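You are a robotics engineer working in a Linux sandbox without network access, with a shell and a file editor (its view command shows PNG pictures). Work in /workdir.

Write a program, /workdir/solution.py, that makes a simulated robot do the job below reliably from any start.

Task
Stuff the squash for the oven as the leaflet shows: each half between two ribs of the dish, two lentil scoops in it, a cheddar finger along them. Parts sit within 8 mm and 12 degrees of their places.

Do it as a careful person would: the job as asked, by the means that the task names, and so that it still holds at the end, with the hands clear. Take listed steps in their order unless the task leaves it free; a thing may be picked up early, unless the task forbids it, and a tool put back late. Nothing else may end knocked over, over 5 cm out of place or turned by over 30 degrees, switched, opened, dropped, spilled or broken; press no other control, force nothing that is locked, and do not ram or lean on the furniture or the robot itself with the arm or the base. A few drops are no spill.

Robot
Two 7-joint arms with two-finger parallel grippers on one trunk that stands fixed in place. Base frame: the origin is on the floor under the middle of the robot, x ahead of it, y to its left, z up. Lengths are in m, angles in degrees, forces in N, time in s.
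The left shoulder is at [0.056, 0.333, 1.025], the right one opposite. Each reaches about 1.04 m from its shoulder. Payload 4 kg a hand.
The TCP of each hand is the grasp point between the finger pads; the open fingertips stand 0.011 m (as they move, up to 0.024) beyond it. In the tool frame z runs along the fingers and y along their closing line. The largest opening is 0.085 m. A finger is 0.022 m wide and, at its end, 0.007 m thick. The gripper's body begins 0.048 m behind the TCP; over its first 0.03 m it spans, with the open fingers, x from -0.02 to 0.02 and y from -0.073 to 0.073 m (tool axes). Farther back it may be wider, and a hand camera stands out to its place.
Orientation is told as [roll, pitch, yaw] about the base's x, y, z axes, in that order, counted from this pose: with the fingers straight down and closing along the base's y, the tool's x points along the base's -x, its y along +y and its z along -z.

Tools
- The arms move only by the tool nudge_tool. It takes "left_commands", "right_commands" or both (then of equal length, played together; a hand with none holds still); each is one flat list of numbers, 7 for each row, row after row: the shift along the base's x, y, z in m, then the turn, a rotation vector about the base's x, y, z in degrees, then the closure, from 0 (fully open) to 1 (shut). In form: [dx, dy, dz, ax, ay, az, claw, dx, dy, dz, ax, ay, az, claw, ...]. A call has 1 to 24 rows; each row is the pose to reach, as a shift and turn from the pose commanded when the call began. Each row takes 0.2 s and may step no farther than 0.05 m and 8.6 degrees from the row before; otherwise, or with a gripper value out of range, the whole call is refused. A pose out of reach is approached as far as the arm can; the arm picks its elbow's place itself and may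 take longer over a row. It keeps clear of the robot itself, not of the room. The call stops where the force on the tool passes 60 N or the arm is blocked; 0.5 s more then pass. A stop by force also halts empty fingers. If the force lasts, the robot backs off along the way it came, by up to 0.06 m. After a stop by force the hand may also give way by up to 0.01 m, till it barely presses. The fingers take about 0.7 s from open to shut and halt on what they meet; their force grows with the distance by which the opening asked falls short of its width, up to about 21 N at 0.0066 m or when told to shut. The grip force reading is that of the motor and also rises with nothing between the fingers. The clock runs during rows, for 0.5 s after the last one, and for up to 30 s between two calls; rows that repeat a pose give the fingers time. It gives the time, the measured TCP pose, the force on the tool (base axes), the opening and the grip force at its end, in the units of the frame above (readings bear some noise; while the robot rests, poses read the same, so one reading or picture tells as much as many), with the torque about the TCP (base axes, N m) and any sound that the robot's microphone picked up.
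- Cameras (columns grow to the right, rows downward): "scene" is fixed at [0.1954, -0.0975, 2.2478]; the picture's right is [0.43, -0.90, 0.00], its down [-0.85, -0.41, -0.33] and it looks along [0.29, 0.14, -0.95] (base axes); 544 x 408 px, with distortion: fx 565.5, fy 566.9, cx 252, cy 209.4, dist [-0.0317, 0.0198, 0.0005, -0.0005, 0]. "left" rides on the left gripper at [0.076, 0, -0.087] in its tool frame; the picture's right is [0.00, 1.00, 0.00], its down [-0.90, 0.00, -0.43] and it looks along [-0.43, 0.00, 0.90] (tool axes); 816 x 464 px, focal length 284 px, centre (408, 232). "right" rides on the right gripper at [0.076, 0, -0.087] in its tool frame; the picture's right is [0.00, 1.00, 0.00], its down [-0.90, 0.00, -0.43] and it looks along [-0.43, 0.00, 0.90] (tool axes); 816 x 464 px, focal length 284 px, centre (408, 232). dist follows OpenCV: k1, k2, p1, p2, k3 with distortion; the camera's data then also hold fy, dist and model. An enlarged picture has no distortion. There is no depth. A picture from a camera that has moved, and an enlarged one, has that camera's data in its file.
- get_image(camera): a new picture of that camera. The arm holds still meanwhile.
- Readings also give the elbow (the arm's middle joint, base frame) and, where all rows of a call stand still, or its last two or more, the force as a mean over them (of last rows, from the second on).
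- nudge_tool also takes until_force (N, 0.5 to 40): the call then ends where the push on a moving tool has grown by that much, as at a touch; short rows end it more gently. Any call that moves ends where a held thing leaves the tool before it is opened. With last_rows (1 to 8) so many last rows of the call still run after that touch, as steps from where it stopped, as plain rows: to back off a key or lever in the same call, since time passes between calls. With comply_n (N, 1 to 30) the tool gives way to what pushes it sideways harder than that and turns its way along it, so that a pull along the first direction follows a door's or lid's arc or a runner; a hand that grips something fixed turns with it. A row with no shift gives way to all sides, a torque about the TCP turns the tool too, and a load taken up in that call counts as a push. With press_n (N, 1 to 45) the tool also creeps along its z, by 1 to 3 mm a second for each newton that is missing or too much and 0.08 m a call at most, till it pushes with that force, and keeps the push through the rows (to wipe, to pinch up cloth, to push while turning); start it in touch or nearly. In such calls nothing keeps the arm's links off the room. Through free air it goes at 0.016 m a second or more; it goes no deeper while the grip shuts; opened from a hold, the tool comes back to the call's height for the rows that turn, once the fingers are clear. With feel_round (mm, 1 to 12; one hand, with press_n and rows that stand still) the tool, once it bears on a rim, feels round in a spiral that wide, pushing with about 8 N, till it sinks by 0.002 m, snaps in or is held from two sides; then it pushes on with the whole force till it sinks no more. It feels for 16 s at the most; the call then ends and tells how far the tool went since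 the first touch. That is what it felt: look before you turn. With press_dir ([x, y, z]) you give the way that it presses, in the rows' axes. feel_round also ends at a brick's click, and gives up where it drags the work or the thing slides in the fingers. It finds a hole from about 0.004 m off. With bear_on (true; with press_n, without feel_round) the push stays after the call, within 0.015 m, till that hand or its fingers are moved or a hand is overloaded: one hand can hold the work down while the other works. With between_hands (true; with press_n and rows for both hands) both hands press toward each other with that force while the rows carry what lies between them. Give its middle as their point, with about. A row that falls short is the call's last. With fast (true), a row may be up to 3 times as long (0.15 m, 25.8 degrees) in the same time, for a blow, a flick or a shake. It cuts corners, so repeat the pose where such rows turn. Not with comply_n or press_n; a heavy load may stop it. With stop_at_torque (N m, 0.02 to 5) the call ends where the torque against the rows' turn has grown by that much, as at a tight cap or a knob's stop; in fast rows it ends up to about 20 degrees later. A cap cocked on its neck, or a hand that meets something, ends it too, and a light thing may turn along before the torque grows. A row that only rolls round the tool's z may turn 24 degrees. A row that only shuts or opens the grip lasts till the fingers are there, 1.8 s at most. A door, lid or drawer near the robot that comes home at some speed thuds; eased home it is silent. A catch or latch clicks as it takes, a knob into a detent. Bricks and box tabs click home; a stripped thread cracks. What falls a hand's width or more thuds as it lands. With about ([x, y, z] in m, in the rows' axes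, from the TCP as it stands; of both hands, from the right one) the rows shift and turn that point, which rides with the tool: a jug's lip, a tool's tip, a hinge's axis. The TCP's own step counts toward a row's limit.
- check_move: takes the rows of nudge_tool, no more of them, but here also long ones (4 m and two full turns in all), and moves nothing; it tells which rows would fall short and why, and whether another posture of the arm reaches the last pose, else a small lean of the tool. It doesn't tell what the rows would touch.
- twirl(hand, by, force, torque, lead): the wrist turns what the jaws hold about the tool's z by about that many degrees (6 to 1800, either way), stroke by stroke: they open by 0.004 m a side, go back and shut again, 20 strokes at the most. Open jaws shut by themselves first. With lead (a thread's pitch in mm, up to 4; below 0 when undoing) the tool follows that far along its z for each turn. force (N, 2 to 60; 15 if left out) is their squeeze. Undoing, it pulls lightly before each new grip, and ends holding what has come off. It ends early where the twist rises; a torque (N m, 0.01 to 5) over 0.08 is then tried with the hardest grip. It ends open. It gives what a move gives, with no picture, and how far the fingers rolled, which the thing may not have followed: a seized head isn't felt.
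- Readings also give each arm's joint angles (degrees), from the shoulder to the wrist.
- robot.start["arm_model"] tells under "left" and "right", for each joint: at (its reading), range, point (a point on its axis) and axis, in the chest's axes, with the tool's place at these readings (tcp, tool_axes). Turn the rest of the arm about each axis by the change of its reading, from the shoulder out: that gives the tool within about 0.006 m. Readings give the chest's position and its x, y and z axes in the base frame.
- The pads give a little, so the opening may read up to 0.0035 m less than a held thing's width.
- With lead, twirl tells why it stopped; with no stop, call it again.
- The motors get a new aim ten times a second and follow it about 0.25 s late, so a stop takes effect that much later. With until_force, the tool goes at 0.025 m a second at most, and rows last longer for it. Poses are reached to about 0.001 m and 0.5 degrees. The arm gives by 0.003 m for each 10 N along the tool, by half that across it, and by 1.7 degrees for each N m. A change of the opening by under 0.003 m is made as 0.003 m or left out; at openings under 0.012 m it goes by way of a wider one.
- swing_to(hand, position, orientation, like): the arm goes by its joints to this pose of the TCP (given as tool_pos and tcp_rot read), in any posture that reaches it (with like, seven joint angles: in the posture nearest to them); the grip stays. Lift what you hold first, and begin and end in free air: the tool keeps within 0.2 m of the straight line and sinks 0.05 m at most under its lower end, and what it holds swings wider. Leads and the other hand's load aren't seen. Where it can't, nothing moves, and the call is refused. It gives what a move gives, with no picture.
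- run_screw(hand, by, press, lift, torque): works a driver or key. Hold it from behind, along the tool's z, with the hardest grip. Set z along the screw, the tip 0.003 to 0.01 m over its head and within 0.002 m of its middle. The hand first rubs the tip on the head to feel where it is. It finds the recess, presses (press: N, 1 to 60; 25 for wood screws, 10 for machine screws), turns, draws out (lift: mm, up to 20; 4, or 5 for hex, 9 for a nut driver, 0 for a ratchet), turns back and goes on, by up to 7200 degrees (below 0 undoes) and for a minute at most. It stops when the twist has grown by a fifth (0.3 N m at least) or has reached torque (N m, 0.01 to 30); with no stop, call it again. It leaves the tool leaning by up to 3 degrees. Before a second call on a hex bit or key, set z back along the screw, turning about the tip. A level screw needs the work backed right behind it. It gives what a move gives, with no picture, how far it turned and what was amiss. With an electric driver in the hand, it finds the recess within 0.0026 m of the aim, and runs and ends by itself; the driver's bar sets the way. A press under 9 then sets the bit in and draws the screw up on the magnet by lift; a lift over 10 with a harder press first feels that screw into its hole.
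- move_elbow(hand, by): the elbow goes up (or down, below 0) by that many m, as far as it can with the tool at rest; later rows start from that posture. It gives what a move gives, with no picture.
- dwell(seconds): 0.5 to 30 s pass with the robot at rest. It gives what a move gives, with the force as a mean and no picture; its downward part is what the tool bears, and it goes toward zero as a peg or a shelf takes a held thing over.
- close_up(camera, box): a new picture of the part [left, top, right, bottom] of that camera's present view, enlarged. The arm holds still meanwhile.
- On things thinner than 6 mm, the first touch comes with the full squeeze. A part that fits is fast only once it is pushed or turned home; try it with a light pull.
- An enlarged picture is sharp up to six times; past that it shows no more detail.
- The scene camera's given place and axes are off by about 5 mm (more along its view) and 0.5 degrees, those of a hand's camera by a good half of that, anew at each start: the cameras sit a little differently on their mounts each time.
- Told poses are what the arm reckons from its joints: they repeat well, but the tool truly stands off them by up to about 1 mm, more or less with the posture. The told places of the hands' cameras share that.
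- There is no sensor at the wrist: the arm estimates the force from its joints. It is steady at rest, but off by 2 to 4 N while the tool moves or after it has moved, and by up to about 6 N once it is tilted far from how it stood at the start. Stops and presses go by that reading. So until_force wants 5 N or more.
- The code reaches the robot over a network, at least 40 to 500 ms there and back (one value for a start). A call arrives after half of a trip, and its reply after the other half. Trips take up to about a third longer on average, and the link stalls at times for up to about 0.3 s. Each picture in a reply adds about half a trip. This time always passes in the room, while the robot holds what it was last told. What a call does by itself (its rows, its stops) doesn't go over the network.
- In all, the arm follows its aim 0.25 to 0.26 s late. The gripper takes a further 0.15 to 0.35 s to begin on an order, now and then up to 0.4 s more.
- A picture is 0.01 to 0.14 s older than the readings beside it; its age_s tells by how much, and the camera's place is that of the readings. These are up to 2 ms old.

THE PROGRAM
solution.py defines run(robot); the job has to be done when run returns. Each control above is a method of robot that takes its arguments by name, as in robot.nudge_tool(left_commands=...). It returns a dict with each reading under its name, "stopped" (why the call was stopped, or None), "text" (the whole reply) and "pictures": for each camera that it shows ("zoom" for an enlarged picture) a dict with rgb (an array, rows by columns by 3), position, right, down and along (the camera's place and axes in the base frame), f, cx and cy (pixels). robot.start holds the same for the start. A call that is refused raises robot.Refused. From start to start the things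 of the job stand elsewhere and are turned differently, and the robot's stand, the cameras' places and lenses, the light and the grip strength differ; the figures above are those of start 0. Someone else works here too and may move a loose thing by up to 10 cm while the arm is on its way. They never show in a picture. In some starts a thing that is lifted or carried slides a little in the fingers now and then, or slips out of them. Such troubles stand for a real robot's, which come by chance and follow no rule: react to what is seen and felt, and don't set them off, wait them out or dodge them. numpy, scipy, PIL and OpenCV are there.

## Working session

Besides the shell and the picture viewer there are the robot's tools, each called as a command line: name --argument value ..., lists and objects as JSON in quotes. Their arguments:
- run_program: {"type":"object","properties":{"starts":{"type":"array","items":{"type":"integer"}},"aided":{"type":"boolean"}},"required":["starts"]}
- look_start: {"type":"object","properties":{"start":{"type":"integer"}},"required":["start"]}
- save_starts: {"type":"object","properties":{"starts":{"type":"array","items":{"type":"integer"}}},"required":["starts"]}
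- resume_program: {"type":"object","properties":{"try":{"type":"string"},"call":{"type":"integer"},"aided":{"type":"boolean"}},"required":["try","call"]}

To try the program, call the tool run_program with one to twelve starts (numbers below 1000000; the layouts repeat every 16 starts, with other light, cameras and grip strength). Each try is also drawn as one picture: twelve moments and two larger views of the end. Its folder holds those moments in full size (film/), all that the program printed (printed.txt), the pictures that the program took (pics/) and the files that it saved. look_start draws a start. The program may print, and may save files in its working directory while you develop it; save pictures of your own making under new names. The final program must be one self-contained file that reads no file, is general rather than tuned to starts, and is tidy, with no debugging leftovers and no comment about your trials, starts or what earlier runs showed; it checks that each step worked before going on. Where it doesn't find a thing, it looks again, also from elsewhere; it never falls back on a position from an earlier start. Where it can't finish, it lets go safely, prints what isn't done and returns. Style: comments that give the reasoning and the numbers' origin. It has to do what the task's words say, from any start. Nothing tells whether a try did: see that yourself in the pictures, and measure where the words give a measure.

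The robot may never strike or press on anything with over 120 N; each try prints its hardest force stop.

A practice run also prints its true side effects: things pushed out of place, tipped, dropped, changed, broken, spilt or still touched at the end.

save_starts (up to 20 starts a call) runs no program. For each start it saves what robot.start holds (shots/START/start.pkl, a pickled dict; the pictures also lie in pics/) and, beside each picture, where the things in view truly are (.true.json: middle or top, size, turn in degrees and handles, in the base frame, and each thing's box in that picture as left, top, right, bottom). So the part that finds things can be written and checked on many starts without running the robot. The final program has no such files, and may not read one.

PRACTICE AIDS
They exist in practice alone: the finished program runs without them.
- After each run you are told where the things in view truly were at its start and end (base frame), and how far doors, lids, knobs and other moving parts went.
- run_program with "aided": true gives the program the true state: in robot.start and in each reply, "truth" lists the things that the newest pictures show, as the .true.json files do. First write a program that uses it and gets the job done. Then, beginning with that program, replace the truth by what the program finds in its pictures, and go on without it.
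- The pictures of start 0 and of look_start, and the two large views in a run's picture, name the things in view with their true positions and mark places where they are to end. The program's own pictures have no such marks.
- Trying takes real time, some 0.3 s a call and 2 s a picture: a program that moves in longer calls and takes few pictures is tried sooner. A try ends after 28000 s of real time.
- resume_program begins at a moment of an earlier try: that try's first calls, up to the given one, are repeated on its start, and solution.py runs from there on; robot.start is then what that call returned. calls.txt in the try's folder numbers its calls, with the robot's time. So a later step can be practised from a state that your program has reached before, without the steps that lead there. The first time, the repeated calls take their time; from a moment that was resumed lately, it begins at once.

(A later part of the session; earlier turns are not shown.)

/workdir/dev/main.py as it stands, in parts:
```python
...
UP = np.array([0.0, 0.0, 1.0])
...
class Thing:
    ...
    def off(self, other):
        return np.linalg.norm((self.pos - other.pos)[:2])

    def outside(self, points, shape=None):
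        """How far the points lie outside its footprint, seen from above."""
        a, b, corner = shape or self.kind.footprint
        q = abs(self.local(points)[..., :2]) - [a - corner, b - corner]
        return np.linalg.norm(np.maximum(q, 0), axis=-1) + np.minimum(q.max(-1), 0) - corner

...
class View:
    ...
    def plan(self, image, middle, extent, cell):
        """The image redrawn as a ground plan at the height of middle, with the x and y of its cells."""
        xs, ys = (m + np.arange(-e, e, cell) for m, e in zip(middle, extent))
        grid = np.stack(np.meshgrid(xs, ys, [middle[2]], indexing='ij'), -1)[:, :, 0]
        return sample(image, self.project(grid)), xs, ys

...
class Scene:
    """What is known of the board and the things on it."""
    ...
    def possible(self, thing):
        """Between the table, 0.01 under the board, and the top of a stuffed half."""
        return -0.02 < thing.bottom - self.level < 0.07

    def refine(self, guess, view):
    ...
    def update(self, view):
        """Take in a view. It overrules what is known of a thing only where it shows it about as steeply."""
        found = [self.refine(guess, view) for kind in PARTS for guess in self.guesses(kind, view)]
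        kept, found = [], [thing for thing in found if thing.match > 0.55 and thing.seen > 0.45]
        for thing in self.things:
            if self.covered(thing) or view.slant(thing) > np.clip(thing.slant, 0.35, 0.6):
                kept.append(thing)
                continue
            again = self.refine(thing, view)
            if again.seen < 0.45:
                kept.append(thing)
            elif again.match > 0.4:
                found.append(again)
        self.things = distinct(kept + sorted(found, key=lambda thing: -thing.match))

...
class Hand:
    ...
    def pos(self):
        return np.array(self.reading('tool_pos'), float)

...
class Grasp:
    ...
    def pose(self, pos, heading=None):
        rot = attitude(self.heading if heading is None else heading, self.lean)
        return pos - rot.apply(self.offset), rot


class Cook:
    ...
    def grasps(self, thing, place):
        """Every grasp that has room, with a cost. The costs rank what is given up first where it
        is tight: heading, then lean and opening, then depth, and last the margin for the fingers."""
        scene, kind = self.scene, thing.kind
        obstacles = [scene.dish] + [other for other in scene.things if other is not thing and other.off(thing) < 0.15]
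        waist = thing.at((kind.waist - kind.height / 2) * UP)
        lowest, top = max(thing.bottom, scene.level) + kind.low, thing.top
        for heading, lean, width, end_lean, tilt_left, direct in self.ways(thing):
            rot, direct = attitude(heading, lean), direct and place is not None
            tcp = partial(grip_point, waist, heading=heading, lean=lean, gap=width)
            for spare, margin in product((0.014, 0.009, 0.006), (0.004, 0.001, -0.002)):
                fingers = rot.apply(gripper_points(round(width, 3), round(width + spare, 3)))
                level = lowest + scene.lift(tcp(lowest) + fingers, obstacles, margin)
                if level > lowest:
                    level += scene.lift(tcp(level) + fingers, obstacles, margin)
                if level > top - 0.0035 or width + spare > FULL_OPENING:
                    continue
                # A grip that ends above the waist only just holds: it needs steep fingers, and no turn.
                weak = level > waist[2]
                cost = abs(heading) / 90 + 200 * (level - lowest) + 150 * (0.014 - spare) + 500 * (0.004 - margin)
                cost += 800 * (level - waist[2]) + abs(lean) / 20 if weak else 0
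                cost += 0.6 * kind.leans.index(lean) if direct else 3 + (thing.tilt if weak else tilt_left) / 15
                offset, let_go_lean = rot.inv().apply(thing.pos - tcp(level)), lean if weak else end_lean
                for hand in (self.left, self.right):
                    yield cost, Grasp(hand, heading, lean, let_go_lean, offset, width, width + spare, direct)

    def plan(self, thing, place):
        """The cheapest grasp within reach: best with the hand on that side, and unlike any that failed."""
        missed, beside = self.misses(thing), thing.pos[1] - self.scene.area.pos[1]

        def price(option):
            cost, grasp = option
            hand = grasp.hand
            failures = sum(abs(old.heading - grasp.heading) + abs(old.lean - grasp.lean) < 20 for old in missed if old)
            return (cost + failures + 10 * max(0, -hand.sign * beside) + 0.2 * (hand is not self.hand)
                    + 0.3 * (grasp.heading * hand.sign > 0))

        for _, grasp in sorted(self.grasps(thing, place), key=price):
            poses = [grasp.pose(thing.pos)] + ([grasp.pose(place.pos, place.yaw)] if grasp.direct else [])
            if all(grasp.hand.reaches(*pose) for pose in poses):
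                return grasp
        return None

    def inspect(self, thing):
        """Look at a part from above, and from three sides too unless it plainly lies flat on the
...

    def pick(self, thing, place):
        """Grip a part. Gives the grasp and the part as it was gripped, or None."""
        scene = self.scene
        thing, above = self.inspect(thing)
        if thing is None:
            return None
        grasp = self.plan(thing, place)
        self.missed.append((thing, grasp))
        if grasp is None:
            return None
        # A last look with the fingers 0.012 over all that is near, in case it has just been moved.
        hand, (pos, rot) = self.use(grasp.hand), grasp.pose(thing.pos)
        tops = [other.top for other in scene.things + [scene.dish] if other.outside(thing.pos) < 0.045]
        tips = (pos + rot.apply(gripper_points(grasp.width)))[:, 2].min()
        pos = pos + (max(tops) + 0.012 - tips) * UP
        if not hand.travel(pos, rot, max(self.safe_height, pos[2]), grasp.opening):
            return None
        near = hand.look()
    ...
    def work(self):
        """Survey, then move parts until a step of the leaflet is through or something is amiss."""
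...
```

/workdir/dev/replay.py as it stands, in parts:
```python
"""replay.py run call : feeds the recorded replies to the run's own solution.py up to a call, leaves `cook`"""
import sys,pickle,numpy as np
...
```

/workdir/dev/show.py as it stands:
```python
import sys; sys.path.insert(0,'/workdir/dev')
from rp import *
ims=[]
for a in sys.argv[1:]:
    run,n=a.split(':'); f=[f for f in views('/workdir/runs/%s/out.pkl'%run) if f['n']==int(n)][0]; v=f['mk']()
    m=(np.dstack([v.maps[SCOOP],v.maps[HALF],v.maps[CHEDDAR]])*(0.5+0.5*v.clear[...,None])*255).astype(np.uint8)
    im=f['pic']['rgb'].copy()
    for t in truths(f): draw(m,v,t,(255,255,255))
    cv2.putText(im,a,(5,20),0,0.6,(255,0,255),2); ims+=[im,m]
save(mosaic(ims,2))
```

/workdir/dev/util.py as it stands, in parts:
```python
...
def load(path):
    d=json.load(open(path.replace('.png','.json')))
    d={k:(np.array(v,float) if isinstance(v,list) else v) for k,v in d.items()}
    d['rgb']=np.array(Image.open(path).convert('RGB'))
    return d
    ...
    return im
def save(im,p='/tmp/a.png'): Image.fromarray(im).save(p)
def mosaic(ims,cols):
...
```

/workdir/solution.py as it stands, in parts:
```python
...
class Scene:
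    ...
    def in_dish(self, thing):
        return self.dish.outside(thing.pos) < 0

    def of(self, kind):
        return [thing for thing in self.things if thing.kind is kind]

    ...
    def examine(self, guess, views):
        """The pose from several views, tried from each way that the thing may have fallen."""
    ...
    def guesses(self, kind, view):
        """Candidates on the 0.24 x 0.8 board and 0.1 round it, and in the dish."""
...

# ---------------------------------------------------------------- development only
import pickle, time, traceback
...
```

```bash
cd /workdir && python - <<'E'
import pickle
O=pickle.load(open('runs/023_start54/out.pkl','rb'))
for i in list(range(183,188))+list(range(218,223))+list(range(253,258)):
    r=O[i]
    if r['call']=='nudge_tool' and 'left_commands' in r['args']: print(i,r['left_tool_pos'],r['left_finger_gap'],r['left_finger_force'],r['left_wrist_force'],round(0.085*(1-r['args']['left_commands'][-1]),4),(r['stopped'] or '')[:30])
    else: print(i,r['call'])
O=pickle.load(open('runs/023_start57/out.pkl','rb'))
for i,r in enumerate(O):
    if r.get('pictures') and any(t['tilt']>170 for t in r['truth'] if 'scoop' in t['name']): print('first upside',i,[t['centre'] for t in r['truth'] if t['tilt']>170]);break
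E
python dev/show.py 023_start54:168 023_start54:183
```

```text
183 [0.6998, 0.0632, 0.8061] 0.0705 0.1 [1.0, -0.4, 0.7] 0.07 
184 [0.6998, 0.0633, 0.8062] 0.0484 0.7 [0.6, -0.2, 1.0] 0.0479 
185 [0.6998, 0.0633, 0.8062] 0.0705 0.1 [0.6, -0.5, 0.6] 0.07 
186 [0.7003, 0.0633, 0.8074] 0.0449 2.2 [1.3, 0.6, 3.4] 0.0459 
187 [0.6997, 0.0629, 0.8064] 0.0705 0.1 [1.3, -1.1, 0.4] 0.07 
218 [0.6932, 0.0635, 0.8084] 0.0705 0.1 [0.5, 0.7, 1.8] 0.07 
219 [0.6931, 0.0628, 0.8094] 0.0464 1.1 [-0.6, 0.1, 3.0] 0.0479 
220 [0.6929, 0.0628, 0.8084] 0.0705 0.1 [0.2, 0.4, 1.2] 0.07 
221 [0.6936, 0.0629, 0.8105] 0.0428 0.6 [-0.2, 1.1, 2.8] 0.0439 stopped in row 2 (left hand): 
222 [0.6936, 0.0629, 0.8105] 0.0709 0.0 [-0.1, 1.8, -0.1] 0.07 
253 [0.6962, 0.064, 0.8046] 0.0699 0.0 [1.3, 0.0, -0.2] 0.07 
254 [0.6962, 0.0641, 0.8047] 0.0501 0.5 [1.2, 0.1, -0.1] 0.0495 
255 [0.696, 0.0637, 0.8046] 0.0699 0.0 [0.8, -1.1, -0.8] 0.07 
256 [0.696, 0.0633, 0.8047] 0.048 0.6 [1.2, -1.2, 0.1] 0.0476 
257 [0.6958, 0.0635, 0.8045] 0.0699 0.1 [1.3, -0.9, -0.5] 0.07 Traceback (most recent call last):
  File "/workdir/dev/show.py", line 5, in <module>
    run,n=a.split(':'); f=[f for f in views('/workdir/runs/%s/out.pkl'%run) if f['n']==int(n)][0]; v=f['mk']()
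                          ~~~~~~~~~~~~~~~~~~~~~~~~~~~~~~~~~~~~~~~~~~~~~~~~~~~~~~~~~~~~~~~~~~~~^^^
IndexError: list index out of range
```

```bash
cd /workdir && python - <<'E'
import pickle
O=pickle.load(open('runs/023_start57/out.pkl','rb'))
print({(t['name'],t['tilt']) for r in O[-12:] for t in r.get('truth') or [] if t['tilt']>5})
s=open('dev/main.py').read()
def rep(a,b):
    global s
    assert s.count(a)==1,(s.count(a),a)
    s=s.replace(a,b)
rep('''        """Between the table, 0.01 under the board, and the top of a stuffed half."""
        return -0.02 < thing.bottom - self.level < 0.07
''','''        """Nothing floats: it touches the board or, by the dish, lies at most on a stuffed half.
        A fitted height may be 0.015 off."""
        return -0.015 < thing.bottom - self.level < 0.015 + 0.054 * (self.dish.outside(thing.pos) < 0.02)
''')
rep('''                cost += 0.6 * kind.leans.index(lean) if direct else 3 + (thing.tilt if weak else tilt_left) / 15
''','''                if direct:
                    cost += 0.6 * kind.leans.index(lean)
                else:
                    cost += 3 + (thing.tilt if weak else tilt_left) / 15 + abs(lean - kind.leans[0]) / 200
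''')
rep('''            poses = [grasp.pose(thing.pos)] + ([grasp.pose(place.pos, place.yaw)] if grasp.direct else [])
''','''            poses = [grasp.pose(thing.pos + 0.07 * UP)] + ([grasp.pose(place.pos, place.yaw)] if grasp.direct else [])
''')
open('dev/main.py','w').write(s)
E
cat > dev/ghost.py <<'E'
"""ghost.py src prefix...: replays runs; after every Scene.update lists things that match no truth"""
import sys,glob,pickle,types,numpy as np
from multiprocessing import Pool
def one(path):
    O=pickle.load(open(path,'rb')); out=[]
    m=types.ModuleType('sol'); sys.modules['sol']=m; exec(open(sys.argv[1]).read(),m.__dict__)
    class Stop(Exception): pass
    class R:
        start=O[0]; Refused=RuntimeError; i=0
        def __getattr__(s,k):
            def g(**kw):
                R.i+=1
                if R.i>=len(O) or O[R.i]['call']!=k or set(O[R.i]['args'])!=set(kw): raise Stop
                return O[R.i]
            return g
    up=m.Scene.update; known=[]; n=[0]
    def update(s,v):
        old=list(s.things); up(s,v); n[0]+=1
        T=O[R.i]['truth']
        for t in s.things:
            if t in old: continue
            c=[np.linalg.norm(np.array(x['centre'])-t.pos) for x in T if t.kind.name.split()[-1]==x['name'].split()[-1]]
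            if not c or min(c)>0.012 or (t.tilt>9 and max(x['tilt'] for x in T if x['name'].split()[-1] in('half','scoop','finger'))<3):
                out.append('%s %d %s %s t%.0f m%.2f s%.2f off %.0f'%(path.split('/')[-2],R.i,t.kind.name,(1000*(t.pos-[*s.dish.pos[:2],s.level])).round(),t.tilt,t.match,t.seen,1000*min(c,default=1)))
    m.Scene.update=update
    cook=m.Cook(R())
    try: cook.work()
    except Stop: pass
    return out+['%s replayed %d of %d, %d updates'%(path.split('/')[-2],R.i,len(O),n[0])]
if __name__=='__main__':
    with Pool(2,maxtasksperchild=1) as P:
        for o in P.imap(one,sorted(sum([glob.glob('/workdir/runs/%s*/out.pkl'%a) for a in sys.argv[2:]],[]))): print('\n'.join(o),flush=True)
E
time python dev/ghost.py dev/main.py 021
```

```text
{('dinner fork', 10), ('cheddar finger', 180), ('piece of stuffing', 15)}
021_start48 replayed 267 of 270, 47 updates
021_start49 202 lentil scoop [ -20. -103.   11.] t48 m0.64 s1.00 off 28
021_start49 replayed 269 of 272, 47 updates
021_start50 16 cheddar finger [ 169. -283.   19.] t15 m0.62 s0.62 off 264
021_start50 71 cheddar finger [ 171. -282.   16.] t16 m0.61 s0.64 off 264
021_start50 173 cheddar finger [ 172. -283.   16.] t16 m0.63 s0.66 off 264
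021_start50 replayed 267 of 270, 47 updates
021_start51 replayed 246 of 249, 41 updates
021_start52 replayed 262 of 265, 47 updates
021_start53 218 cheddar finger [-165.  310.    5.] t0 m0.58 s1.00 off 54
021_start53 replayed 244 of 247, 41 updates
real	1m31.101s
user	2m58.310s
sys	0m2.158s
```

```bash
cd /workdir && cat > dev/srch.py <<'E'
"""replays stress runs with their own code; at each search with a missing part examines every unknown guess"""
import sys,glob,pickle,types,numpy as np
from multiprocessing import Pool
def one(path):
    O=pickle.load(open(path,'rb')); out=[]; run=path.split('/')[-2]
    m=types.ModuleType('sol'); sys.modules['sol']=m
    exec(open(path.replace('out.pkl','solution.py')).read().split('# ---------------------------------------------------------------- development only')[0],m.__dict__)
    fakes={int(l.split()[0]) for l in open(path.replace('out.pkl','log.txt')) if ' FAKE 0' in l}
    class Stop(Exception): pass
    class R:
        start=O[0]; Refused=RuntimeError; i=0
        def __getattr__(s,k):
            def g(**kw):
                R.i+=1
                if R.i>=len(O) or O[R.i]['call']!=k or set(O[R.i]['args'])!=set(kw): raise Stop
                return dict(O[R.i],stopped='FAKE') if R.i in fakes else O[R.i]
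            return g
    def off(t):
        T=[x for r in O[max(R.i-25,0):R.i+1] if r.get('pictures') for x in r['truth'] if t.kind.name.split()[-1]==x['name'].split()[-1]]
        x=min(T,key=lambda x:np.linalg.norm(np.array(x['centre'])-t.pos),default=None)
        return (1000*np.linalg.norm(np.array(x['centre'])-t.pos),x['tilt']) if x else (999,0)
    se=m.Scene.search; up=m.Scene.update
    def search(s,kind,views):
        if len(s.of(kind))<kind.count:
            for v in views:
                for g in s.guesses(kind,v):
                    if all(t.outside(g.pos)>0.004 for t in s.of(kind)):
                        t=s.examine(g,views)
                        if t.match>0.5 and t.seen>0.45 and all(k.outside(t.pos)>0.004 for k in s.of(kind)): out.append(('search',run,R.i,kind.name,t.match,t.snug,t.tilt,s.in_dish(t),*off(t)))
        se(s,kind,views)
    def update(s,v):
        old=list(s.things); up(s,v)
        for t in s.things:
            if t not in old:
                fresh=not any(o.kind is t.kind and o.off(t)<0.01 for o in old)
                out.append(('new' if fresh else 'again',run,R.i,t.kind.name,t.match,t.snug,t.tilt,s.in_dish(t),*off(t)))
    m.Scene.search=search; m.Scene.update=update
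    cook=m.Cook(R())
    try: cook.work()
    except Stop: pass
    print(run,R.i,len(O),flush=True)
    return out
if __name__=='__main__':
    with Pool(2,maxtasksperchild=1) as P:
        A=sum(P.map(one,sorted(sum([glob.glob('/workdir/runs/%s*/out.pkl'%a) for a in sys.argv[1:]],[])),chunksize=1),[])
    pickle.dump(A,open('/tmp/srch.pkl','wb'))
E
time OMP_NUM_THREADS=1 timeout 570 python dev/srch.py 022 023
```

```text
022_start42 727 730
022_start41 614 617
022_start44 437 440
022_start45 484 487
023_start54 328 331
023_start55 613 616
023_start56 807 810
023_start57 497 500
023_start58 580 583
023_start59 535 538
real	5m33.691s
user	10m27.979s
sys	0m6.982s
```

```bash
cd /workdir && python - <<'E'
import pickle,numpy as np
A=pickle.load(open('/tmp/srch.pkl','rb'))
for how in ('search','new','again'):
  for kind in ('squash half','lentil scoop','cheddar finger'):
    for ind in (False,True):
      for free in (False,True):
        Q=[a for a in A if a[0]==how and a[3]==kind and a[7]==ind and (a[6]>1.5)==free]
        real=[a[4] for a in Q if a[8]<12]; ghost=[a[4] for a in Q if a[8]>=12]
        if Q: print('%-6s %-14s %s %s real %4d %s   ghost %3d %s'%(how,kind,'dish ' if ind else 'board','free ' if free else 'level',len(real),np.percentile(real,[0,2,10,50]).round(2) if real else '',len(ghost),np.sort(ghost)[::-1][:8].round(2)))
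E
```

```text
new    squash half    board level real   90 [0.91 0.96 1.   1.  ]   ghost   0 []
new    squash half    board free  real    5 [0.8 0.8 0.8 0.8]   ghost   0 []
new    squash half    dish  level real   14 [0.83 0.84 0.89 0.98]   ghost   1 [0.56]
new    squash half    dish  free  real    9 [0.55 0.56 0.57 0.8 ]   ghost   1 [0.79]
new    lentil scoop   board level real  658 [0.68 0.85 0.99 1.  ]   ghost   3 [0.68 0.68 0.64]
new    lentil scoop   dish  level real   15 [0.59 0.59 0.62 0.79]   ghost  13 [1.   0.95 0.94 0.93 0.92 0.89 0.86 0.7 ]
new    lentil scoop   dish  free  real    1 [0.64 0.64 0.64 0.64]   ghost   3 [0.79 0.61 0.59]
new    cheddar finger board level real  421 [0.97 0.98 1.   1.  ]   ghost   1 [0.61]
new    cheddar finger board free  real    0    ghost   1 [0.58]
new    cheddar finger dish  level real    0    ghost   1 [0.95]
new    cheddar finger dish  free  real    1 [0.73 0.73 0.73 0.73]   ghost   1 [0.69]
again  squash half    board level real   49 [0.89 0.91 0.98 1.  ]   ghost   0 []
again  squash half    board free  real    4 [0.8 0.8 0.8 0.8]   ghost   0 []
again  squash half    dish  level real  520 [0.76 0.87 0.98 1.  ]   ghost   3 [0.84 0.57 0.52]
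again  squash half    dish  free  real   28 [0.54 0.55 0.63 0.8 ]   ghost   0 []
again  lentil scoop   board level real  124 [0.73 0.82 0.89 1.  ]   ghost   0 []
again  lentil scoop   dish  level real  280 [0.61 0.69 0.82 0.9 ]   ghost   6 [0.82 0.64 0.64 0.61 0.6  0.6 ]
again  lentil scoop   dish  free  real    4 [0.72 0.73 0.73 0.75]   ghost   1 [0.76]
again  cheddar finger board level real   49 [0.81 0.87 1.   1.  ]   ghost   0 []
again  cheddar finger dish  level real   64 [0.88 0.89 0.93 0.97]   ghost   0 []
again  cheddar finger dish  free  real    4 [0.66 0.66 0.68 0.74]   ghost   0 []
```

```bash
cd /workdir && python - <<'E'
s=open('dev/main.py').read()
def rep(a,b):
    global s
    assert s.count(a)==1,(s.count(a),a)
    s=s.replace(a,b)
rep('''        kept, found = [], [thing for thing in found if thing.match > 0.55 and thing.seen > 0.45]
''','''        # Out of the dish, nothing hides an outline, and the cloth and the leaflet bear look-alikes.
        found = [thing for thing in found if thing.seen > 0.45 and thing.match > (0.55 if self.in_dish(thing) else 0.7)]
        kept = []
''')
rep('''    def pick(self, thing, place):
        """Grip a part. Gives the grasp and the part as it was gripped, or None."""
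        scene = self.scene
        thing, above = self.inspect(thing)
        if thing is None:
            return None
        grasp = self.plan(thing, place)
        self.missed.append((thing, grasp))
        if grasp is None:
''','''    def pick(self, sought, place):
        """Grip a part. Gives the grasp and the part as it was gripped, or None."""
        scene = self.scene
        thing, above = self.inspect(sought)
        grasp = self.plan(thing, place) if thing else None
        self.missed.append((thing or sought, grasp))   # until it is in the hand
        if grasp is None:
''')
open('dev/main.py','w').write(s)
E
awk 'length>120{print FILENAME":"NR": "length}' dev/main.py; cat dev/main.py dev/log.py > solution.py; cp dev/main.py dev/main_v3c.py
```

```text
(no output)
```

run_program --starts '[60,61,62,63,70,71,72,73,74,75]' --aided true

```text
start 60: the program ran to its end; ended at 445 s after 247 calls; force stops 0; side effects: none; picture: runs/024_start60/film.png
truly, at the start (base frame, m): hollow squash half middle [0.662, 0.305, 0.775], turned -90.0 degrees; lentil stuffing scoop middle [0.697, -0.245, 0.773], turned -90.0 degrees; lentil stuffing scoop middle [0.622, -0.245, 0.773], turned -90.0 degrees; cheddar finger middle [0.552, 0.275, 0.765], turned 0.0 degrees; hollow squash half middle [0.662, 0.222, 0.775], turned -90.0 degrees; lentil stuffing scoop middle [0.697, -0.315, 0.773], turned -90.0 degrees; lentil stuffing scoop middle [0.613, -0.305, 0.773], turned 131.0 degrees; cheddar finger middle [0.552, 0.16, 0.765], turned 0.0 degrees; hollow squash half middle [0.662, 0.139, 0.775], turned -90.0 degrees; lentil stuffing scoop middle [0.697, -0.385, 0.773], turned -90.0 degrees; lentil stuffing scoop middle [0.622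, -0.385, 0.773], turned -90.0 degrees; cheddar finger middle [0.552, -0.315, 0.765], turned 0.0 degrees; ribbed oven dish middle [0.644, -0.05, 0.773], turned -90.0 degrees; walnut carving board middle [0.622, -0.05, 0.755], turned -90.0 degrees; cream side plate middle [0.658, 0.532, 0.76], turned -5.0 degrees
truly, at the end (base frame, m): hollow squash half middle [0.643, 0.032, 0.78], turned -90.0 degrees; lentil stuffing scoop middle [0.624, 0.032, 0.79], turned -90.0 degrees; lentil stuffing scoop middle [0.66, 0.031, 0.79], turned -91.0 degrees; cheddar finger middle [0.645, 0.032, 0.809], turned 90.0 degrees; hollow squash half middle [0.643, -0.05, 0.78], turned -90.0 degrees; lentil stuffing scoop middle [0.66, -0.052, 0.79], turned -91.0 degrees; lentil stuffing scoop middle [0.625, -0.05, 0.79], turned 139.0 degrees; cheddar finger middle [0.645, -0.051, 0.809], turned 90.0 degrees; hollow squash half middle [0.643, -0.133, 0.78], turned -90.0 degrees; lentil stuffing scoop middle [0.66, -0.135, 0.79], turned -90.0 degrees; lentil stuffing scoop middle [0.624, -0.133, 0.79], turned -90.0 degrees; cheddar finger middle [0.644, -0.133, 0.809], turned -91.0 degrees; cream side plate middle [0.658, 0.532, 0.76], turned -5.0 degrees
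All three halves are stuffed.
calls 247 troubles 0 drops 0 max tilt 0

start 61: the program ran to its end; ended at 397 s after 245 calls; force stops 0; side effects: none; picture: runs/024_start61/film.png
truly, at the start (base frame, m): hollow squash half middle [0.662, 0.405, 0.775], turned -90.0 degrees; lentil stuffing scoop middle [0.697, -0.145, 0.773], turned -90.0 degrees; lentil stuffing scoop middle [0.622, -0.145, 0.773], turned -90.0 degrees; cheddar finger middle [0.552, 0.375, 0.765], turned 0.0 degrees; hollow squash half middle [0.662, 0.322, 0.775], turned -90.0 degrees; lentil stuffing scoop middle [0.694, -0.198, 0.773], turned -160.0 degrees; lentil stuffing scoop middle [0.622, -0.215, 0.773], turned -90.0 degrees; cheddar finger middle [0.542, 0.274, 0.765], turned 47.0 degrees; hollow squash half middle [0.662, 0.239, 0.775], turned -90.0 degrees; lentil stuffing scoop middle [0.697, -0.285, 0.773], turned -90.0 degrees; lentil stuffing scoop middle [0.62, -0.268, 0.773], turned -62.0 degrees; cheddar finger middle [0.552, -0.215, 0.765], turned 0.0 degrees; ribbed oven dish middle [0.644, 0.05, 0.773], turned -90.0 degrees; walnut carving board middle [0.622, 0.05, 0.755], turned -90.0 degrees; squash leaflet middle [0.887, -0.138, 0.883], turned -93.0 degrees
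truly, at the end (base frame, m): hollow squash half middle [0.643, 0.132, 0.78], turned -90.0 degrees; lentil stuffing scoop middle [0.625, 0.132, 0.79], turned -135.0 degrees; lentil stuffing scoop middle [0.66, 0.132, 0.79], turned -89.0 degrees; cheddar finger middle [0.644, 0.132, 0.809], turned 90.0 degrees; hollow squash half middle [0.642, 0.049, 0.78], turned -90.0 degrees; lentil stuffing scoop middle [0.66, 0.051, 0.79], turned -168.0 degrees; lentil stuffing scoop middle [0.625, 0.05, 0.79], turned -136.0 degrees; cheddar finger middle [0.643, 0.05, 0.809], turned 90.0 degrees; hollow squash half middle [0.644, -0.033, 0.78], turned -91.0 degrees; lentil stuffing scoop middle [0.624, -0.033, 0.79], turned -92.0 degrees; lentil stuffing scoop middle [0.657, -0.033, 0.79], turned -63.0 degrees; cheddar finger middle [0.645, -0.033, 0.809], turned -91.0 degrees; cream side plate middle [0.734, 0.615, 0.76], turned -15.0 degrees
All three halves are stuffed.
calls 245 troubles 0 drops 0 max tilt 0

start 62: the program ran to its end; ended at 429 s after 247 calls; force stops 0; side effects: none; picture: runs/024_start62/film.png
truly, at the start (base frame, m): hollow squash half middle [0.612, 0.405, 0.775], turned -90.0 degrees; lentil stuffing scoop middle [0.647, -0.145, 0.773], turned -90.0 degrees; lentil stuffing scoop middle [0.572, -0.145, 0.773], turned -90.0 degrees; cheddar finger middle [0.502, 0.375, 0.765], turned 0.0 degrees; hollow squash half middle [0.612, 0.322, 0.775], turned -90.0 degrees; lentil stuffing scoop middle [0.643, -0.208, 0.773], turned 106.0 degrees; lentil stuffing scoop middle [0.572, -0.215, 0.773], turned -90.0 degrees; cheddar finger middle [0.502, 0.26, 0.765], turned 0.0 degrees; hollow squash half middle [0.612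, 0.239, 0.775], turned -90.0 degrees; lentil stuffing scoop middle [0.647, -0.285, 0.773], turned -90.0 degrees; lentil stuffing scoop middle [0.572, -0.285, 0.773], turned -90.0 degrees; cheddar finger middle [0.502, -0.215, 0.765], turned 0.0 degrees; ribbed oven dish middle [0.594, 0.05, 0.773], turned -90.0 degrees; walnut carving board middle [0.572, 0.05, 0.755], turned -90.0 degrees; cream side plate middle [0.615, 0.567, 0.76], turned 1.0 degrees
truly, at the end (base frame, m): hollow squash half middle [0.592, 0.131, 0.78], turned -90.0 degrees; lentil stuffing scoop middle [0.573, 0.132, 0.79], turned -90.0 degrees; lentil stuffing scoop middle [0.614, 0.131, 0.79], turned -88.0 degrees; cheddar finger middle [0.594, 0.131, 0.809], turned 90.0 degrees; hollow squash half middle [0.593, 0.05, 0.78], turned -90.0 degrees; lentil stuffing scoop middle [0.614, 0.051, 0.79], turned 104.0 degrees; lentil stuffing scoop middle [0.574, 0.051, 0.79], turned -90.0 degrees; cheddar finger middle [0.594, 0.05, 0.809], turned 89.0 degrees; hollow squash half middle [0.592, -0.032, 0.78], turned -90.0 degrees; lentil stuffing scoop middle [0.609, -0.033, 0.79], turned -90.0 degrees; lentil stuffing scoop middle [0.575, -0.032, 0.79], turned -90.0 degrees; cheddar finger middle [0.594, -0.033, 0.809], turned -90.0 degrees; cream side plate middle [0.615, 0.567, 0.76], turned 1.0 degrees
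All three halves are stuffed.
calls 247 troubles 0 drops 0 max tilt 0

start 63: the program ran to its end; ended at 403 s after 246 calls; force stops 0; side effects: none; picture: runs/024_start63/film.png
truly, at the start (base frame, m): hollow squash half middle [0.712, 0.305, 0.775], turned -90.0 degrees; lentil stuffing scoop middle [0.747, -0.245, 0.773], turned -90.0 degrees; lentil stuffing scoop middle [0.672, -0.245, 0.773], turned -90.0 degrees; cheddar finger middle [0.602, 0.275, 0.765], turned 0.0 degrees; hollow squash half middle [0.712, 0.222, 0.775], turned -90.0 degrees; lentil stuffing scoop middle [0.747, -0.315, 0.773], turned -90.0 degrees; lentil stuffing scoop middle [0.672, -0.315, 0.773], turned -90.0 degrees; cheddar finger middle [0.602, 0.16, 0.765], turned 0.0 degrees; hollow squash half middle [0.712, 0.139, 0.775], turned -90.0 degrees; lentil stuffing scoop middle [0.766, -0.366, 0.773], turned -53.0 degrees; lentil stuffing scoop middle [0.672, -0.385, 0.773], turned -90.0 degrees; cheddar finger middle [0.602, -0.315, 0.765], turned 0.0 degrees; walnut carving board middle [0.672, -0.05, 0.755], turned -90.0 degrees; ribbed oven dish middle [0.694, -0.05, 0.773], turned -90.0 degrees
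truly, at the end (base frame, m): hollow squash half middle [0.694, 0.032, 0.78], turned -90.0 degrees; lentil stuffing scoop middle [0.711, 0.033, 0.79], turned -91.0 degrees; lentil stuffing scoop middle [0.676, 0.031, 0.79], turned -91.0 degrees; cheddar finger middle [0.695, 0.032, 0.809], turned 90.0 degrees; hollow squash half middle [0.693, -0.051, 0.78], turned -90.0 degrees; lentil stuffing scoop middle [0.71, -0.051, 0.79], turned -90.0 degrees; lentil stuffing scoop middle [0.675, -0.052, 0.79], turned -91.0 degrees; cheddar finger middle [0.694, -0.051, 0.809], turned 90.0 degrees; hollow squash half middle [0.693, -0.133, 0.78], turned -90.0 degrees; lentil stuffing scoop middle [0.711, -0.134, 0.79], turned -50.0 degrees; lentil stuffing scoop middle [0.675, -0.133, 0.79], turned -90.0 degrees; cheddar finger middle [0.694, -0.133, 0.809], turned -90.0 degrees; cream side plate middle [0.703, 0.53, 0.76], turned 32.0 degrees
All three halves are stuffed.
calls 246 troubles 0 drops 0 max tilt 0

start 70: the program ran to its end; ended at 427 s after 246 calls; force stops 0; side effects: none; picture: runs/024_start70/film.png
truly, at the start (base frame, m): hollow squash half middle [0.712, 0.305, 0.775], turned -90.0 degrees; lentil stuffing scoop middle [0.747, -0.245, 0.773], turned -90.0 degrees; lentil stuffing scoop middle [0.672, -0.245, 0.773], turned -90.0 degrees; cheddar finger middle [0.589, 0.263, 0.765], turned 38.0 degrees; hollow squash half middle [0.712, 0.222, 0.775], turned -90.0 degrees; lentil stuffing scoop middle [0.747, -0.315, 0.773], turned -90.0 degrees; lentil stuffing scoop middle [0.672, -0.315, 0.773], turned -90.0 degrees; cheddar finger middle [0.602, 0.16, 0.765], turned 0.0 degrees; hollow squash half middle [0.712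, 0.139, 0.775], turned -90.0 degrees; lentil stuffing scoop middle [0.747, -0.385, 0.773], turned -90.0 degrees; lentil stuffing scoop middle [0.672, -0.385, 0.773], turned -90.0 degrees; cheddar finger middle [0.597, -0.297, 0.765], turned -86.0 degrees; walnut carving board middle [0.672, -0.05, 0.755], turned -90.0 degrees; ribbed oven dish middle [0.694, -0.05, 0.773], turned -90.0 degrees
truly, at the end (base frame, m): hollow squash half middle [0.693, 0.032, 0.78], turned -90.0 degrees; lentil stuffing scoop middle [0.674, 0.032, 0.79], turned -90.0 degrees; lentil stuffing scoop middle [0.71, 0.031, 0.79], turned -91.0 degrees; cheddar finger middle [0.693, 0.033, 0.809], turned 90.0 degrees; hollow squash half middle [0.693, -0.051, 0.78], turned -90.0 degrees; lentil stuffing scoop middle [0.711, -0.052, 0.79], turned -90.0 degrees; lentil stuffing scoop middle [0.675, -0.05, 0.79], turned -91.0 degrees; cheddar finger middle [0.694, -0.05, 0.809], turned 90.0 degrees; hollow squash half middle [0.692, -0.133, 0.78], turned -90.0 degrees; lentil stuffing scoop middle [0.71, -0.133, 0.79], turned -90.0 degrees; lentil stuffing scoop middle [0.674, -0.133, 0.79], turned -91.0 degrees; cheddar finger middle [0.693, -0.133, 0.809], turned -90.0 degrees; cream side plate middle [0.728, 0.507, 0.76], turned 13.0 degrees
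All three halves are stuffed.
calls 246 troubles 0 drops 0 max tilt 0

start 71: the program ran to its end; ended at 429 s after 258 calls; force stops 0; side effects: none; picture: runs/024_start71/film.png
truly, at the start (base frame, m): hollow squash half middle [0.612, 0.355, 0.775], turned -90.0 degrees; lentil stuffing scoop middle [0.647, -0.195, 0.773], turned -90.0 degrees; lentil stuffing scoop middle [0.572, -0.195, 0.773], turned -90.0 degrees; cheddar finger middle [0.502, 0.325, 0.765], turned 0.0 degrees; hollow squash half middle [0.612, 0.272, 0.775], turned -90.0 degrees; lentil stuffing scoop middle [0.647, -0.265, 0.773], turned -90.0 degrees; lentil stuffing scoop middle [0.558, -0.277, 0.773], turned 59.0 degrees; cheddar finger middle [0.502, 0.21, 0.765], turned 0.0 degrees; hollow squash half middle [0.612, 0.189, 0.775], turned -90.0 degrees; lentil stuffing scoop middle [0.66, -0.32, 0.773], turned 106.0 degrees; lentil stuffing scoop middle [0.572, -0.335, 0.773], turned -90.0 degrees; cheddar finger middle [0.502, -0.265, 0.765], turned 0.0 degrees; ribbed oven dish middle [0.594, 0.0, 0.773], turned -90.0 degrees; walnut carving board middle [0.572, 0.0, 0.755], turned -90.0 degrees; dinner fork middle [0.805, 0.167, 0.772], turned 19.0 degrees; cream side plate middle [0.708, 0.535, 0.76], turned -7.0 degrees
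truly, at the end (base frame, m): hollow squash half middle [0.593, 0.081, 0.78], turned -90.0 degrees; lentil stuffing scoop middle [0.61, 0.082, 0.79], turned -90.0 degrees; lentil stuffing scoop middle [0.574, 0.081, 0.79], turned -89.0 degrees; cheddar finger middle [0.594, 0.081, 0.809], turned 91.0 degrees; hollow squash half middle [0.593, 0.0, 0.78], turned -90.0 degrees; lentil stuffing scoop middle [0.61, 0.0, 0.79], turned -90.0 degrees; lentil stuffing scoop middle [0.575, 0.0, 0.79], turned 59.0 degrees; cheddar finger middle [0.594, 0.0, 0.809], turned 90.0 degrees; hollow squash half middle [0.594, -0.082, 0.78], turned -90.0 degrees; lentil stuffing scoop middle [0.613, -0.082, 0.79], turned 104.0 degrees; lentil stuffing scoop middle [0.575, -0.082, 0.79], turned -90.0 degrees; cheddar finger middle [0.594, -0.082, 0.809], turned -90.0 degrees; cream side plate middle [0.708, 0.535, 0.76], turned -7.0 degrees
All three halves are stuffed.
calls 258 troubles 1 drops 0 max tilt 0

start 72: the program ran to its end; ended at 390 s after 248 calls; force stops 0; side effects: none; picture: runs/024_start72/film.png
truly, at the start (base frame, m): hollow squash half middle [0.662, 0.405, 0.775], turned -90.0 degrees; lentil stuffing scoop middle [0.697, -0.145, 0.773], turned -90.0 degrees; lentil stuffing scoop middle [0.622, -0.145, 0.773], turned -90.0 degrees; cheddar finger middle [0.537, 0.359, 0.765], turned 56.0 degrees; hollow squash half middle [0.662, 0.322, 0.775], turned -90.0 degrees; lentil stuffing scoop middle [0.684, -0.215, 0.773], turned -159.0 degrees; lentil stuffing scoop middle [0.622, -0.215, 0.773], turned -90.0 degrees; cheddar finger middle [0.552, 0.26, 0.765], turned 0.0 degrees; hollow squash half middle [0.662, 0.239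, 0.775], turned -90.0 degrees; lentil stuffing scoop middle [0.697, -0.285, 0.773], turned -90.0 degrees; lentil stuffing scoop middle [0.622, -0.285, 0.773], turned -90.0 degrees; cheddar finger middle [0.552, -0.215, 0.765], turned 0.0 degrees; walnut carving board middle [0.622, 0.05, 0.755], turned -90.0 degrees; ribbed oven dish middle [0.644, 0.05, 0.773], turned -90.0 degrees; cream side plate middle [0.649, 0.607, 0.76], turned -22.0 degrees; dinner fork middle [0.855, 0.217, 0.772], turned 19.0 degrees
truly, at the end (base frame, m): hollow squash half middle [0.643, 0.132, 0.78], turned -90.0 degrees; lentil stuffing scoop middle [0.625, 0.133, 0.79], turned -90.0 degrees; lentil stuffing scoop middle [0.66, 0.131, 0.79], turned -90.0 degrees; cheddar finger middle [0.645, 0.132, 0.809], turned 90.0 degrees; hollow squash half middle [0.644, 0.049, 0.78], turned -90.0 degrees; lentil stuffing scoop middle [0.661, 0.048, 0.79], turned -165.0 degrees; lentil stuffing scoop middle [0.626, 0.05, 0.79], turned -90.0 degrees; cheddar finger middle [0.645, 0.049, 0.809], turned 90.0 degrees; hollow squash half middle [0.643, -0.033, 0.78], turned -90.0 degrees; lentil stuffing scoop middle [0.662, -0.033, 0.79], turned -92.0 degrees; lentil stuffing scoop middle [0.626, -0.032, 0.79], turned -90.0 degrees; cheddar finger middle [0.645, -0.033, 0.809], turned -90.0 degrees; cream side plate middle [0.649, 0.607, 0.76], turned -22.0 degrees
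All three halves are stuffed.
calls 248 troubles 0 drops 0 max tilt 0

start 73: the program ran to its end; ended at 415 s after 247 calls; force stops 0; side effects: none; picture: runs/024_start73/film.png
truly, at the start (base frame, m): hollow squash half middle [0.662, 0.405, 0.775], turned -90.0 degrees; lentil stuffing scoop middle [0.689, -0.152, 0.773], turned 116.0 degrees; lentil stuffing scoop middle [0.633, -0.157, 0.773], turned -67.0 degrees; cheddar finger middle [0.552, 0.375, 0.765], turned 0.0 degrees; hollow squash half middle [0.662, 0.322, 0.775], turned -90.0 degrees; lentil stuffing scoop middle [0.697, -0.215, 0.773], turned -90.0 degrees; lentil stuffing scoop middle [0.635, -0.21, 0.773], turned -7.0 degrees; cheddar finger middle [0.566, 0.244, 0.765], turned -10.0 degrees; hollow squash half middle [0.662, 0.239, 0.775], turned -90.0 degrees; lentil stuffing scoop middle [0.697, -0.285, 0.773], turned -90.0 degrees; lentil stuffing scoop middle [0.622, -0.285, 0.773], turned -90.0 degrees; cheddar finger middle [0.552, -0.215, 0.765], turned 0.0 degrees; walnut carving board middle [0.622, 0.05, 0.755], turned -90.0 degrees; ribbed oven dish middle [0.644, 0.05, 0.773], turned -90.0 degrees
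truly, at the end (base frame, m): hollow squash half middle [0.643, 0.132, 0.78], turned -90.0 degrees; lentil stuffing scoop middle [0.659, 0.132, 0.79], turned 115.0 degrees; lentil stuffing scoop middle [0.624, 0.132, 0.79], turned -107.0 degrees; cheddar finger middle [0.644, 0.131, 0.809], turned 90.0 degrees; hollow squash half middle [0.642, 0.05, 0.78], turned -90.0 degrees; lentil stuffing scoop middle [0.624, 0.05, 0.79], turned -90.0 degrees; lentil stuffing scoop middle [0.66, 0.049, 0.79], turned -10.0 degrees; cheddar finger middle [0.643, 0.052, 0.809], turned 90.0 degrees; hollow squash half middle [0.643, -0.033, 0.78], turned -91.0 degrees; lentil stuffing scoop middle [0.657, -0.035, 0.79], turned -90.0 degrees; lentil stuffing scoop middle [0.625, -0.033, 0.79], turned -91.0 degrees; cheddar finger middle [0.644, -0.034, 0.809], turned -90.0 degrees; cream side plate middle [0.651, 0.631, 0.76], turned 16.0 degrees
All three halves are stuffed.
calls 247 troubles 0 drops 0 max tilt 0

start 74: the program ran to its end; ended at 422 s after 244 calls; force stops 0; side effects: none; picture: runs/024_start74/film.png
truly, at the start (base frame, m): hollow squash half middle [0.712, 0.405, 0.775], turned -90.0 degrees; lentil stuffing scoop middle [0.747, -0.145, 0.773], turned -90.0 degrees; lentil stuffing scoop middle [0.672, -0.145, 0.773], turned -90.0 degrees; cheddar finger middle [0.602, 0.375, 0.765], turned 0.0 degrees; hollow squash half middle [0.712, 0.322, 0.775], turned -90.0 degrees; lentil stuffing scoop middle [0.747, -0.215, 0.773], turned -90.0 degrees; lentil stuffing scoop middle [0.672, -0.215, 0.773], turned -90.0 degrees; cheddar finger middle [0.602, 0.26, 0.765], turned 0.0 degrees; hollow squash half middle [0.712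, 0.239, 0.775], turned -90.0 degrees; lentil stuffing scoop middle [0.734, -0.269, 0.773], turned -128.0 degrees; lentil stuffing scoop middle [0.672, -0.285, 0.773], turned -90.0 degrees; cheddar finger middle [0.593, -0.217, 0.765], turned -161.0 degrees; walnut carving board middle [0.672, 0.05, 0.755], turned -90.0 degrees; ribbed oven dish middle [0.694, 0.05, 0.773], turned -90.0 degrees; squash leaflet middle [0.928, -0.121, 0.883], turned -89.0 degrees
truly, at the end (base frame, m): hollow squash half middle [0.693, 0.132, 0.78], turned -90.0 degrees; lentil stuffing scoop middle [0.675, 0.131, 0.79], turned -91.0 degrees; lentil stuffing scoop middle [0.711, 0.133, 0.79], turned -91.0 degrees; cheddar finger middle [0.694, 0.132, 0.809], turned 90.0 degrees; hollow squash half middle [0.692, 0.049, 0.78], turned -90.0 degrees; lentil stuffing scoop middle [0.71, 0.049, 0.79], turned -119.0 degrees; lentil stuffing scoop middle [0.674, 0.05, 0.79], turned -91.0 degrees; cheddar finger middle [0.693, 0.049, 0.809], turned 90.0 degrees; hollow squash half middle [0.693, -0.033, 0.78], turned -90.0 degrees; lentil stuffing scoop middle [0.71, -0.033, 0.79], turned -131.0 degrees; lentil stuffing scoop middle [0.675, -0.033, 0.79], turned -91.0 degrees; cheddar finger middle [0.693, -0.032, 0.809], turned -90.0 degrees; cream side plate middle [0.754, 0.612, 0.76], turned -7.0 degrees
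All three halves are stuffed.
calls 244 troubles 0 drops 0 max tilt 0

start 75: the program ran to its end; ended at 495 s after 268 calls; force stops 0; side effects: none; picture: runs/024_start75/film.png
truly, at the start (base frame, m): hollow squash half middle [0.612, 0.255, 0.775], turned -90.0 degrees; lentil stuffing scoop middle [0.647, -0.295, 0.773], turned -90.0 degrees; lentil stuffing scoop middle [0.555, -0.308, 0.773], turned 147.0 degrees; cheddar finger middle [0.502, 0.225, 0.765], turned 0.0 degrees; hollow squash half middle [0.612, 0.172, 0.775], turned -90.0 degrees; lentil stuffing scoop middle [0.647, -0.365, 0.773], turned -90.0 degrees; lentil stuffing scoop middle [0.572, -0.365, 0.773], turned -90.0 degrees; cheddar finger middle [0.502, 0.11, 0.765], turned 0.0 degrees; hollow squash half middle [0.612, 0.089, 0.775], turned -90.0 degrees; lentil stuffing scoop middle [0.647, -0.435, 0.773], turned -90.0 degrees; lentil stuffing scoop middle [0.567, -0.45, 0.773], turned 6.0 degrees; cheddar finger middle [0.502, -0.365, 0.765], turned 0.0 degrees; ribbed oven dish middle [0.594, -0.1, 0.773], turned -90.0 degrees; walnut carving board middle [0.572, -0.1, 0.755], turned -90.0 degrees; squash leaflet middle [0.835, -0.285, 0.883], turned -88.0 degrees
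truly, at the end (base frame, m): hollow squash half middle [0.592, -0.019, 0.78], turned -90.0 degrees; lentil stuffing scoop middle [0.609, -0.021, 0.79], turned -90.0 degrees; lentil stuffing scoop middle [0.574, -0.019, 0.79], turned 146.0 degrees; cheddar finger middle [0.592, -0.018, 0.809], turned 90.0 degrees; hollow squash half middle [0.593, -0.1, 0.78], turned -90.0 degrees; lentil stuffing scoop middle [0.609, -0.102, 0.79], turned -90.0 degrees; lentil stuffing scoop middle [0.574, -0.1, 0.79], turned -89.0 degrees; cheddar finger middle [0.593, -0.1, 0.809], turned 90.0 degrees; hollow squash half middle [0.593, -0.182, 0.78], turned -90.0 degrees; lentil stuffing scoop middle [0.611, -0.182, 0.79], turned -90.0 degrees; lentil stuffing scoop middle [0.574, -0.182, 0.79], turned 10.0 degrees; cheddar finger middle [0.594, -0.182, 0.809], turned -90.0 degrees; cream side plate middle [0.731, 0.457, 0.76], turned 6.0 degrees
All three halves are stuffed.
calls 268 troubles 1 drops 0 max tilt 0
```

```bash
cd /workdir && ls runs | head -20; ls runs/00[1-4]*/pics | head -40; grep -l close_up runs/*/calls.txt | head
```

```text
002_start15
003_start15
004_start9
005_start4
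006_start0
006_start1
006_start2
006_start3
006_start5
006_start6
007_start1
008_start1
008_start5
009_start1
010_start1
011_start15
012_start0
012_start1
013_start1
013_start3
runs/002_start15/pics:
000_left.json
000_left.png
000_right.json
000_right.png
000_scene.json
000_scene.png
001_zoom.json
001_zoom.png
002_zoom.json
002_zoom.png
003_zoom.json
003_zoom.png
004_zoom.json
004_zoom.png
006_right.json
006_right.png
007_zoom.json
007_zoom.png
009_right.json
009_right.png
010_zoom.json
010_zoom.png
014_left.json
014_left.png
015_zoom.json
015_zoom.png
017_left.json
017_left.png

runs/003_start15/pics:
000_left.json
000_left.png
000_right.json
000_right.png
000_scene.json
000_scene.png
002_right.json
002_right.png
003_zoom.json
runs/002_start15/calls.txt
runs/003_start15/calls.txt
runs/004_start9/calls.txt
runs/005_start4/calls.txt
runs/006_start0/calls.txt
runs/006_start1/calls.txt
runs/006_start2/calls.txt
runs/006_start3/calls.txt
runs/006_start5/calls.txt
runs/006_start6/calls.txt
```

```bash
cd /workdir && python - <<'E'
import cv2,glob,numpy as np
F=sorted(glob.glob('runs/002_start15/pics/*zoom.png')+glob.glob('runs/003_start15/pics/*zoom.png'))
ims=[]
for f in F[:12]:
    im=cv2.imread(f); h,w=im.shape[:2]; im=cv2.resize(im,(320,240),interpolation=cv2.INTER_AREA); cv2.putText(im,f[5:8]+f[-13:],(3,14),0,0.45,(255,0,255),1); ims.append(im)
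while len(ims)%4: ims.append(ims[0]*0)
cv2.imwrite('/tmp/a.png',np.vstack([np.hstack(ims[i:i+4]) for i in range(0,len(ims),4)]))
E
```

```text
(no output)
```

View /tmp/a.png

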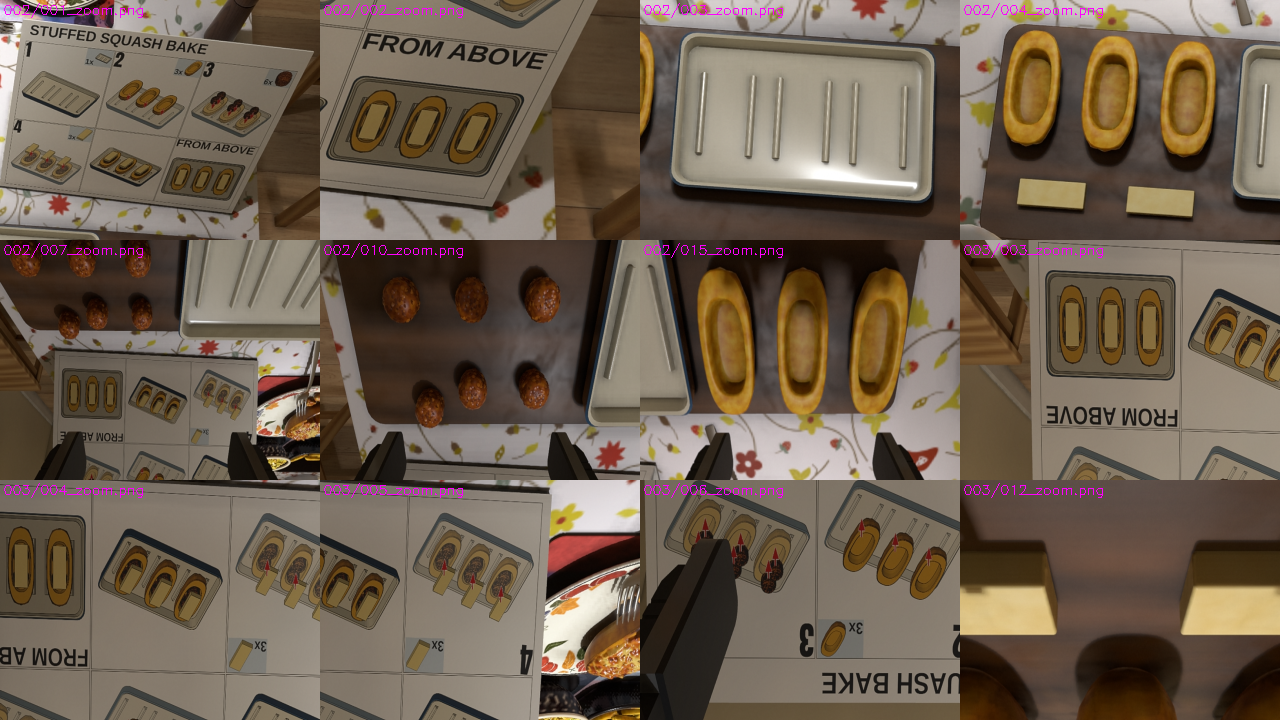

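```bash
cd /workdir && python - <<'E'
import cv2,numpy as np
a=cv2.imread('runs/003_start15/pics/003_zoom.png'); b=cv2.imread('runs/003_start15/pics/005_zoom.png'); print(a.shape,b.shape)
h,w=a.shape[:2]
A=cv2.resize(a[int(.09*h):int(.62*h),int(.24*w):int(.70*w)],(700,600),interpolation=cv2.INTER_CUBIC)
B=cv2.resize(b[int(.08*h):int(.62*h),int(.34*w):int(.72*w)],(600,600),interpolation=cv2.INTER_CUBIC)
cv2.imwrite('/tmp/a.png',np.clip(np.hstack([A,B])*1.7,0,255).astype(np.uint8))
E
```

```text
(464, 816, 3) (464, 816, 3)
```

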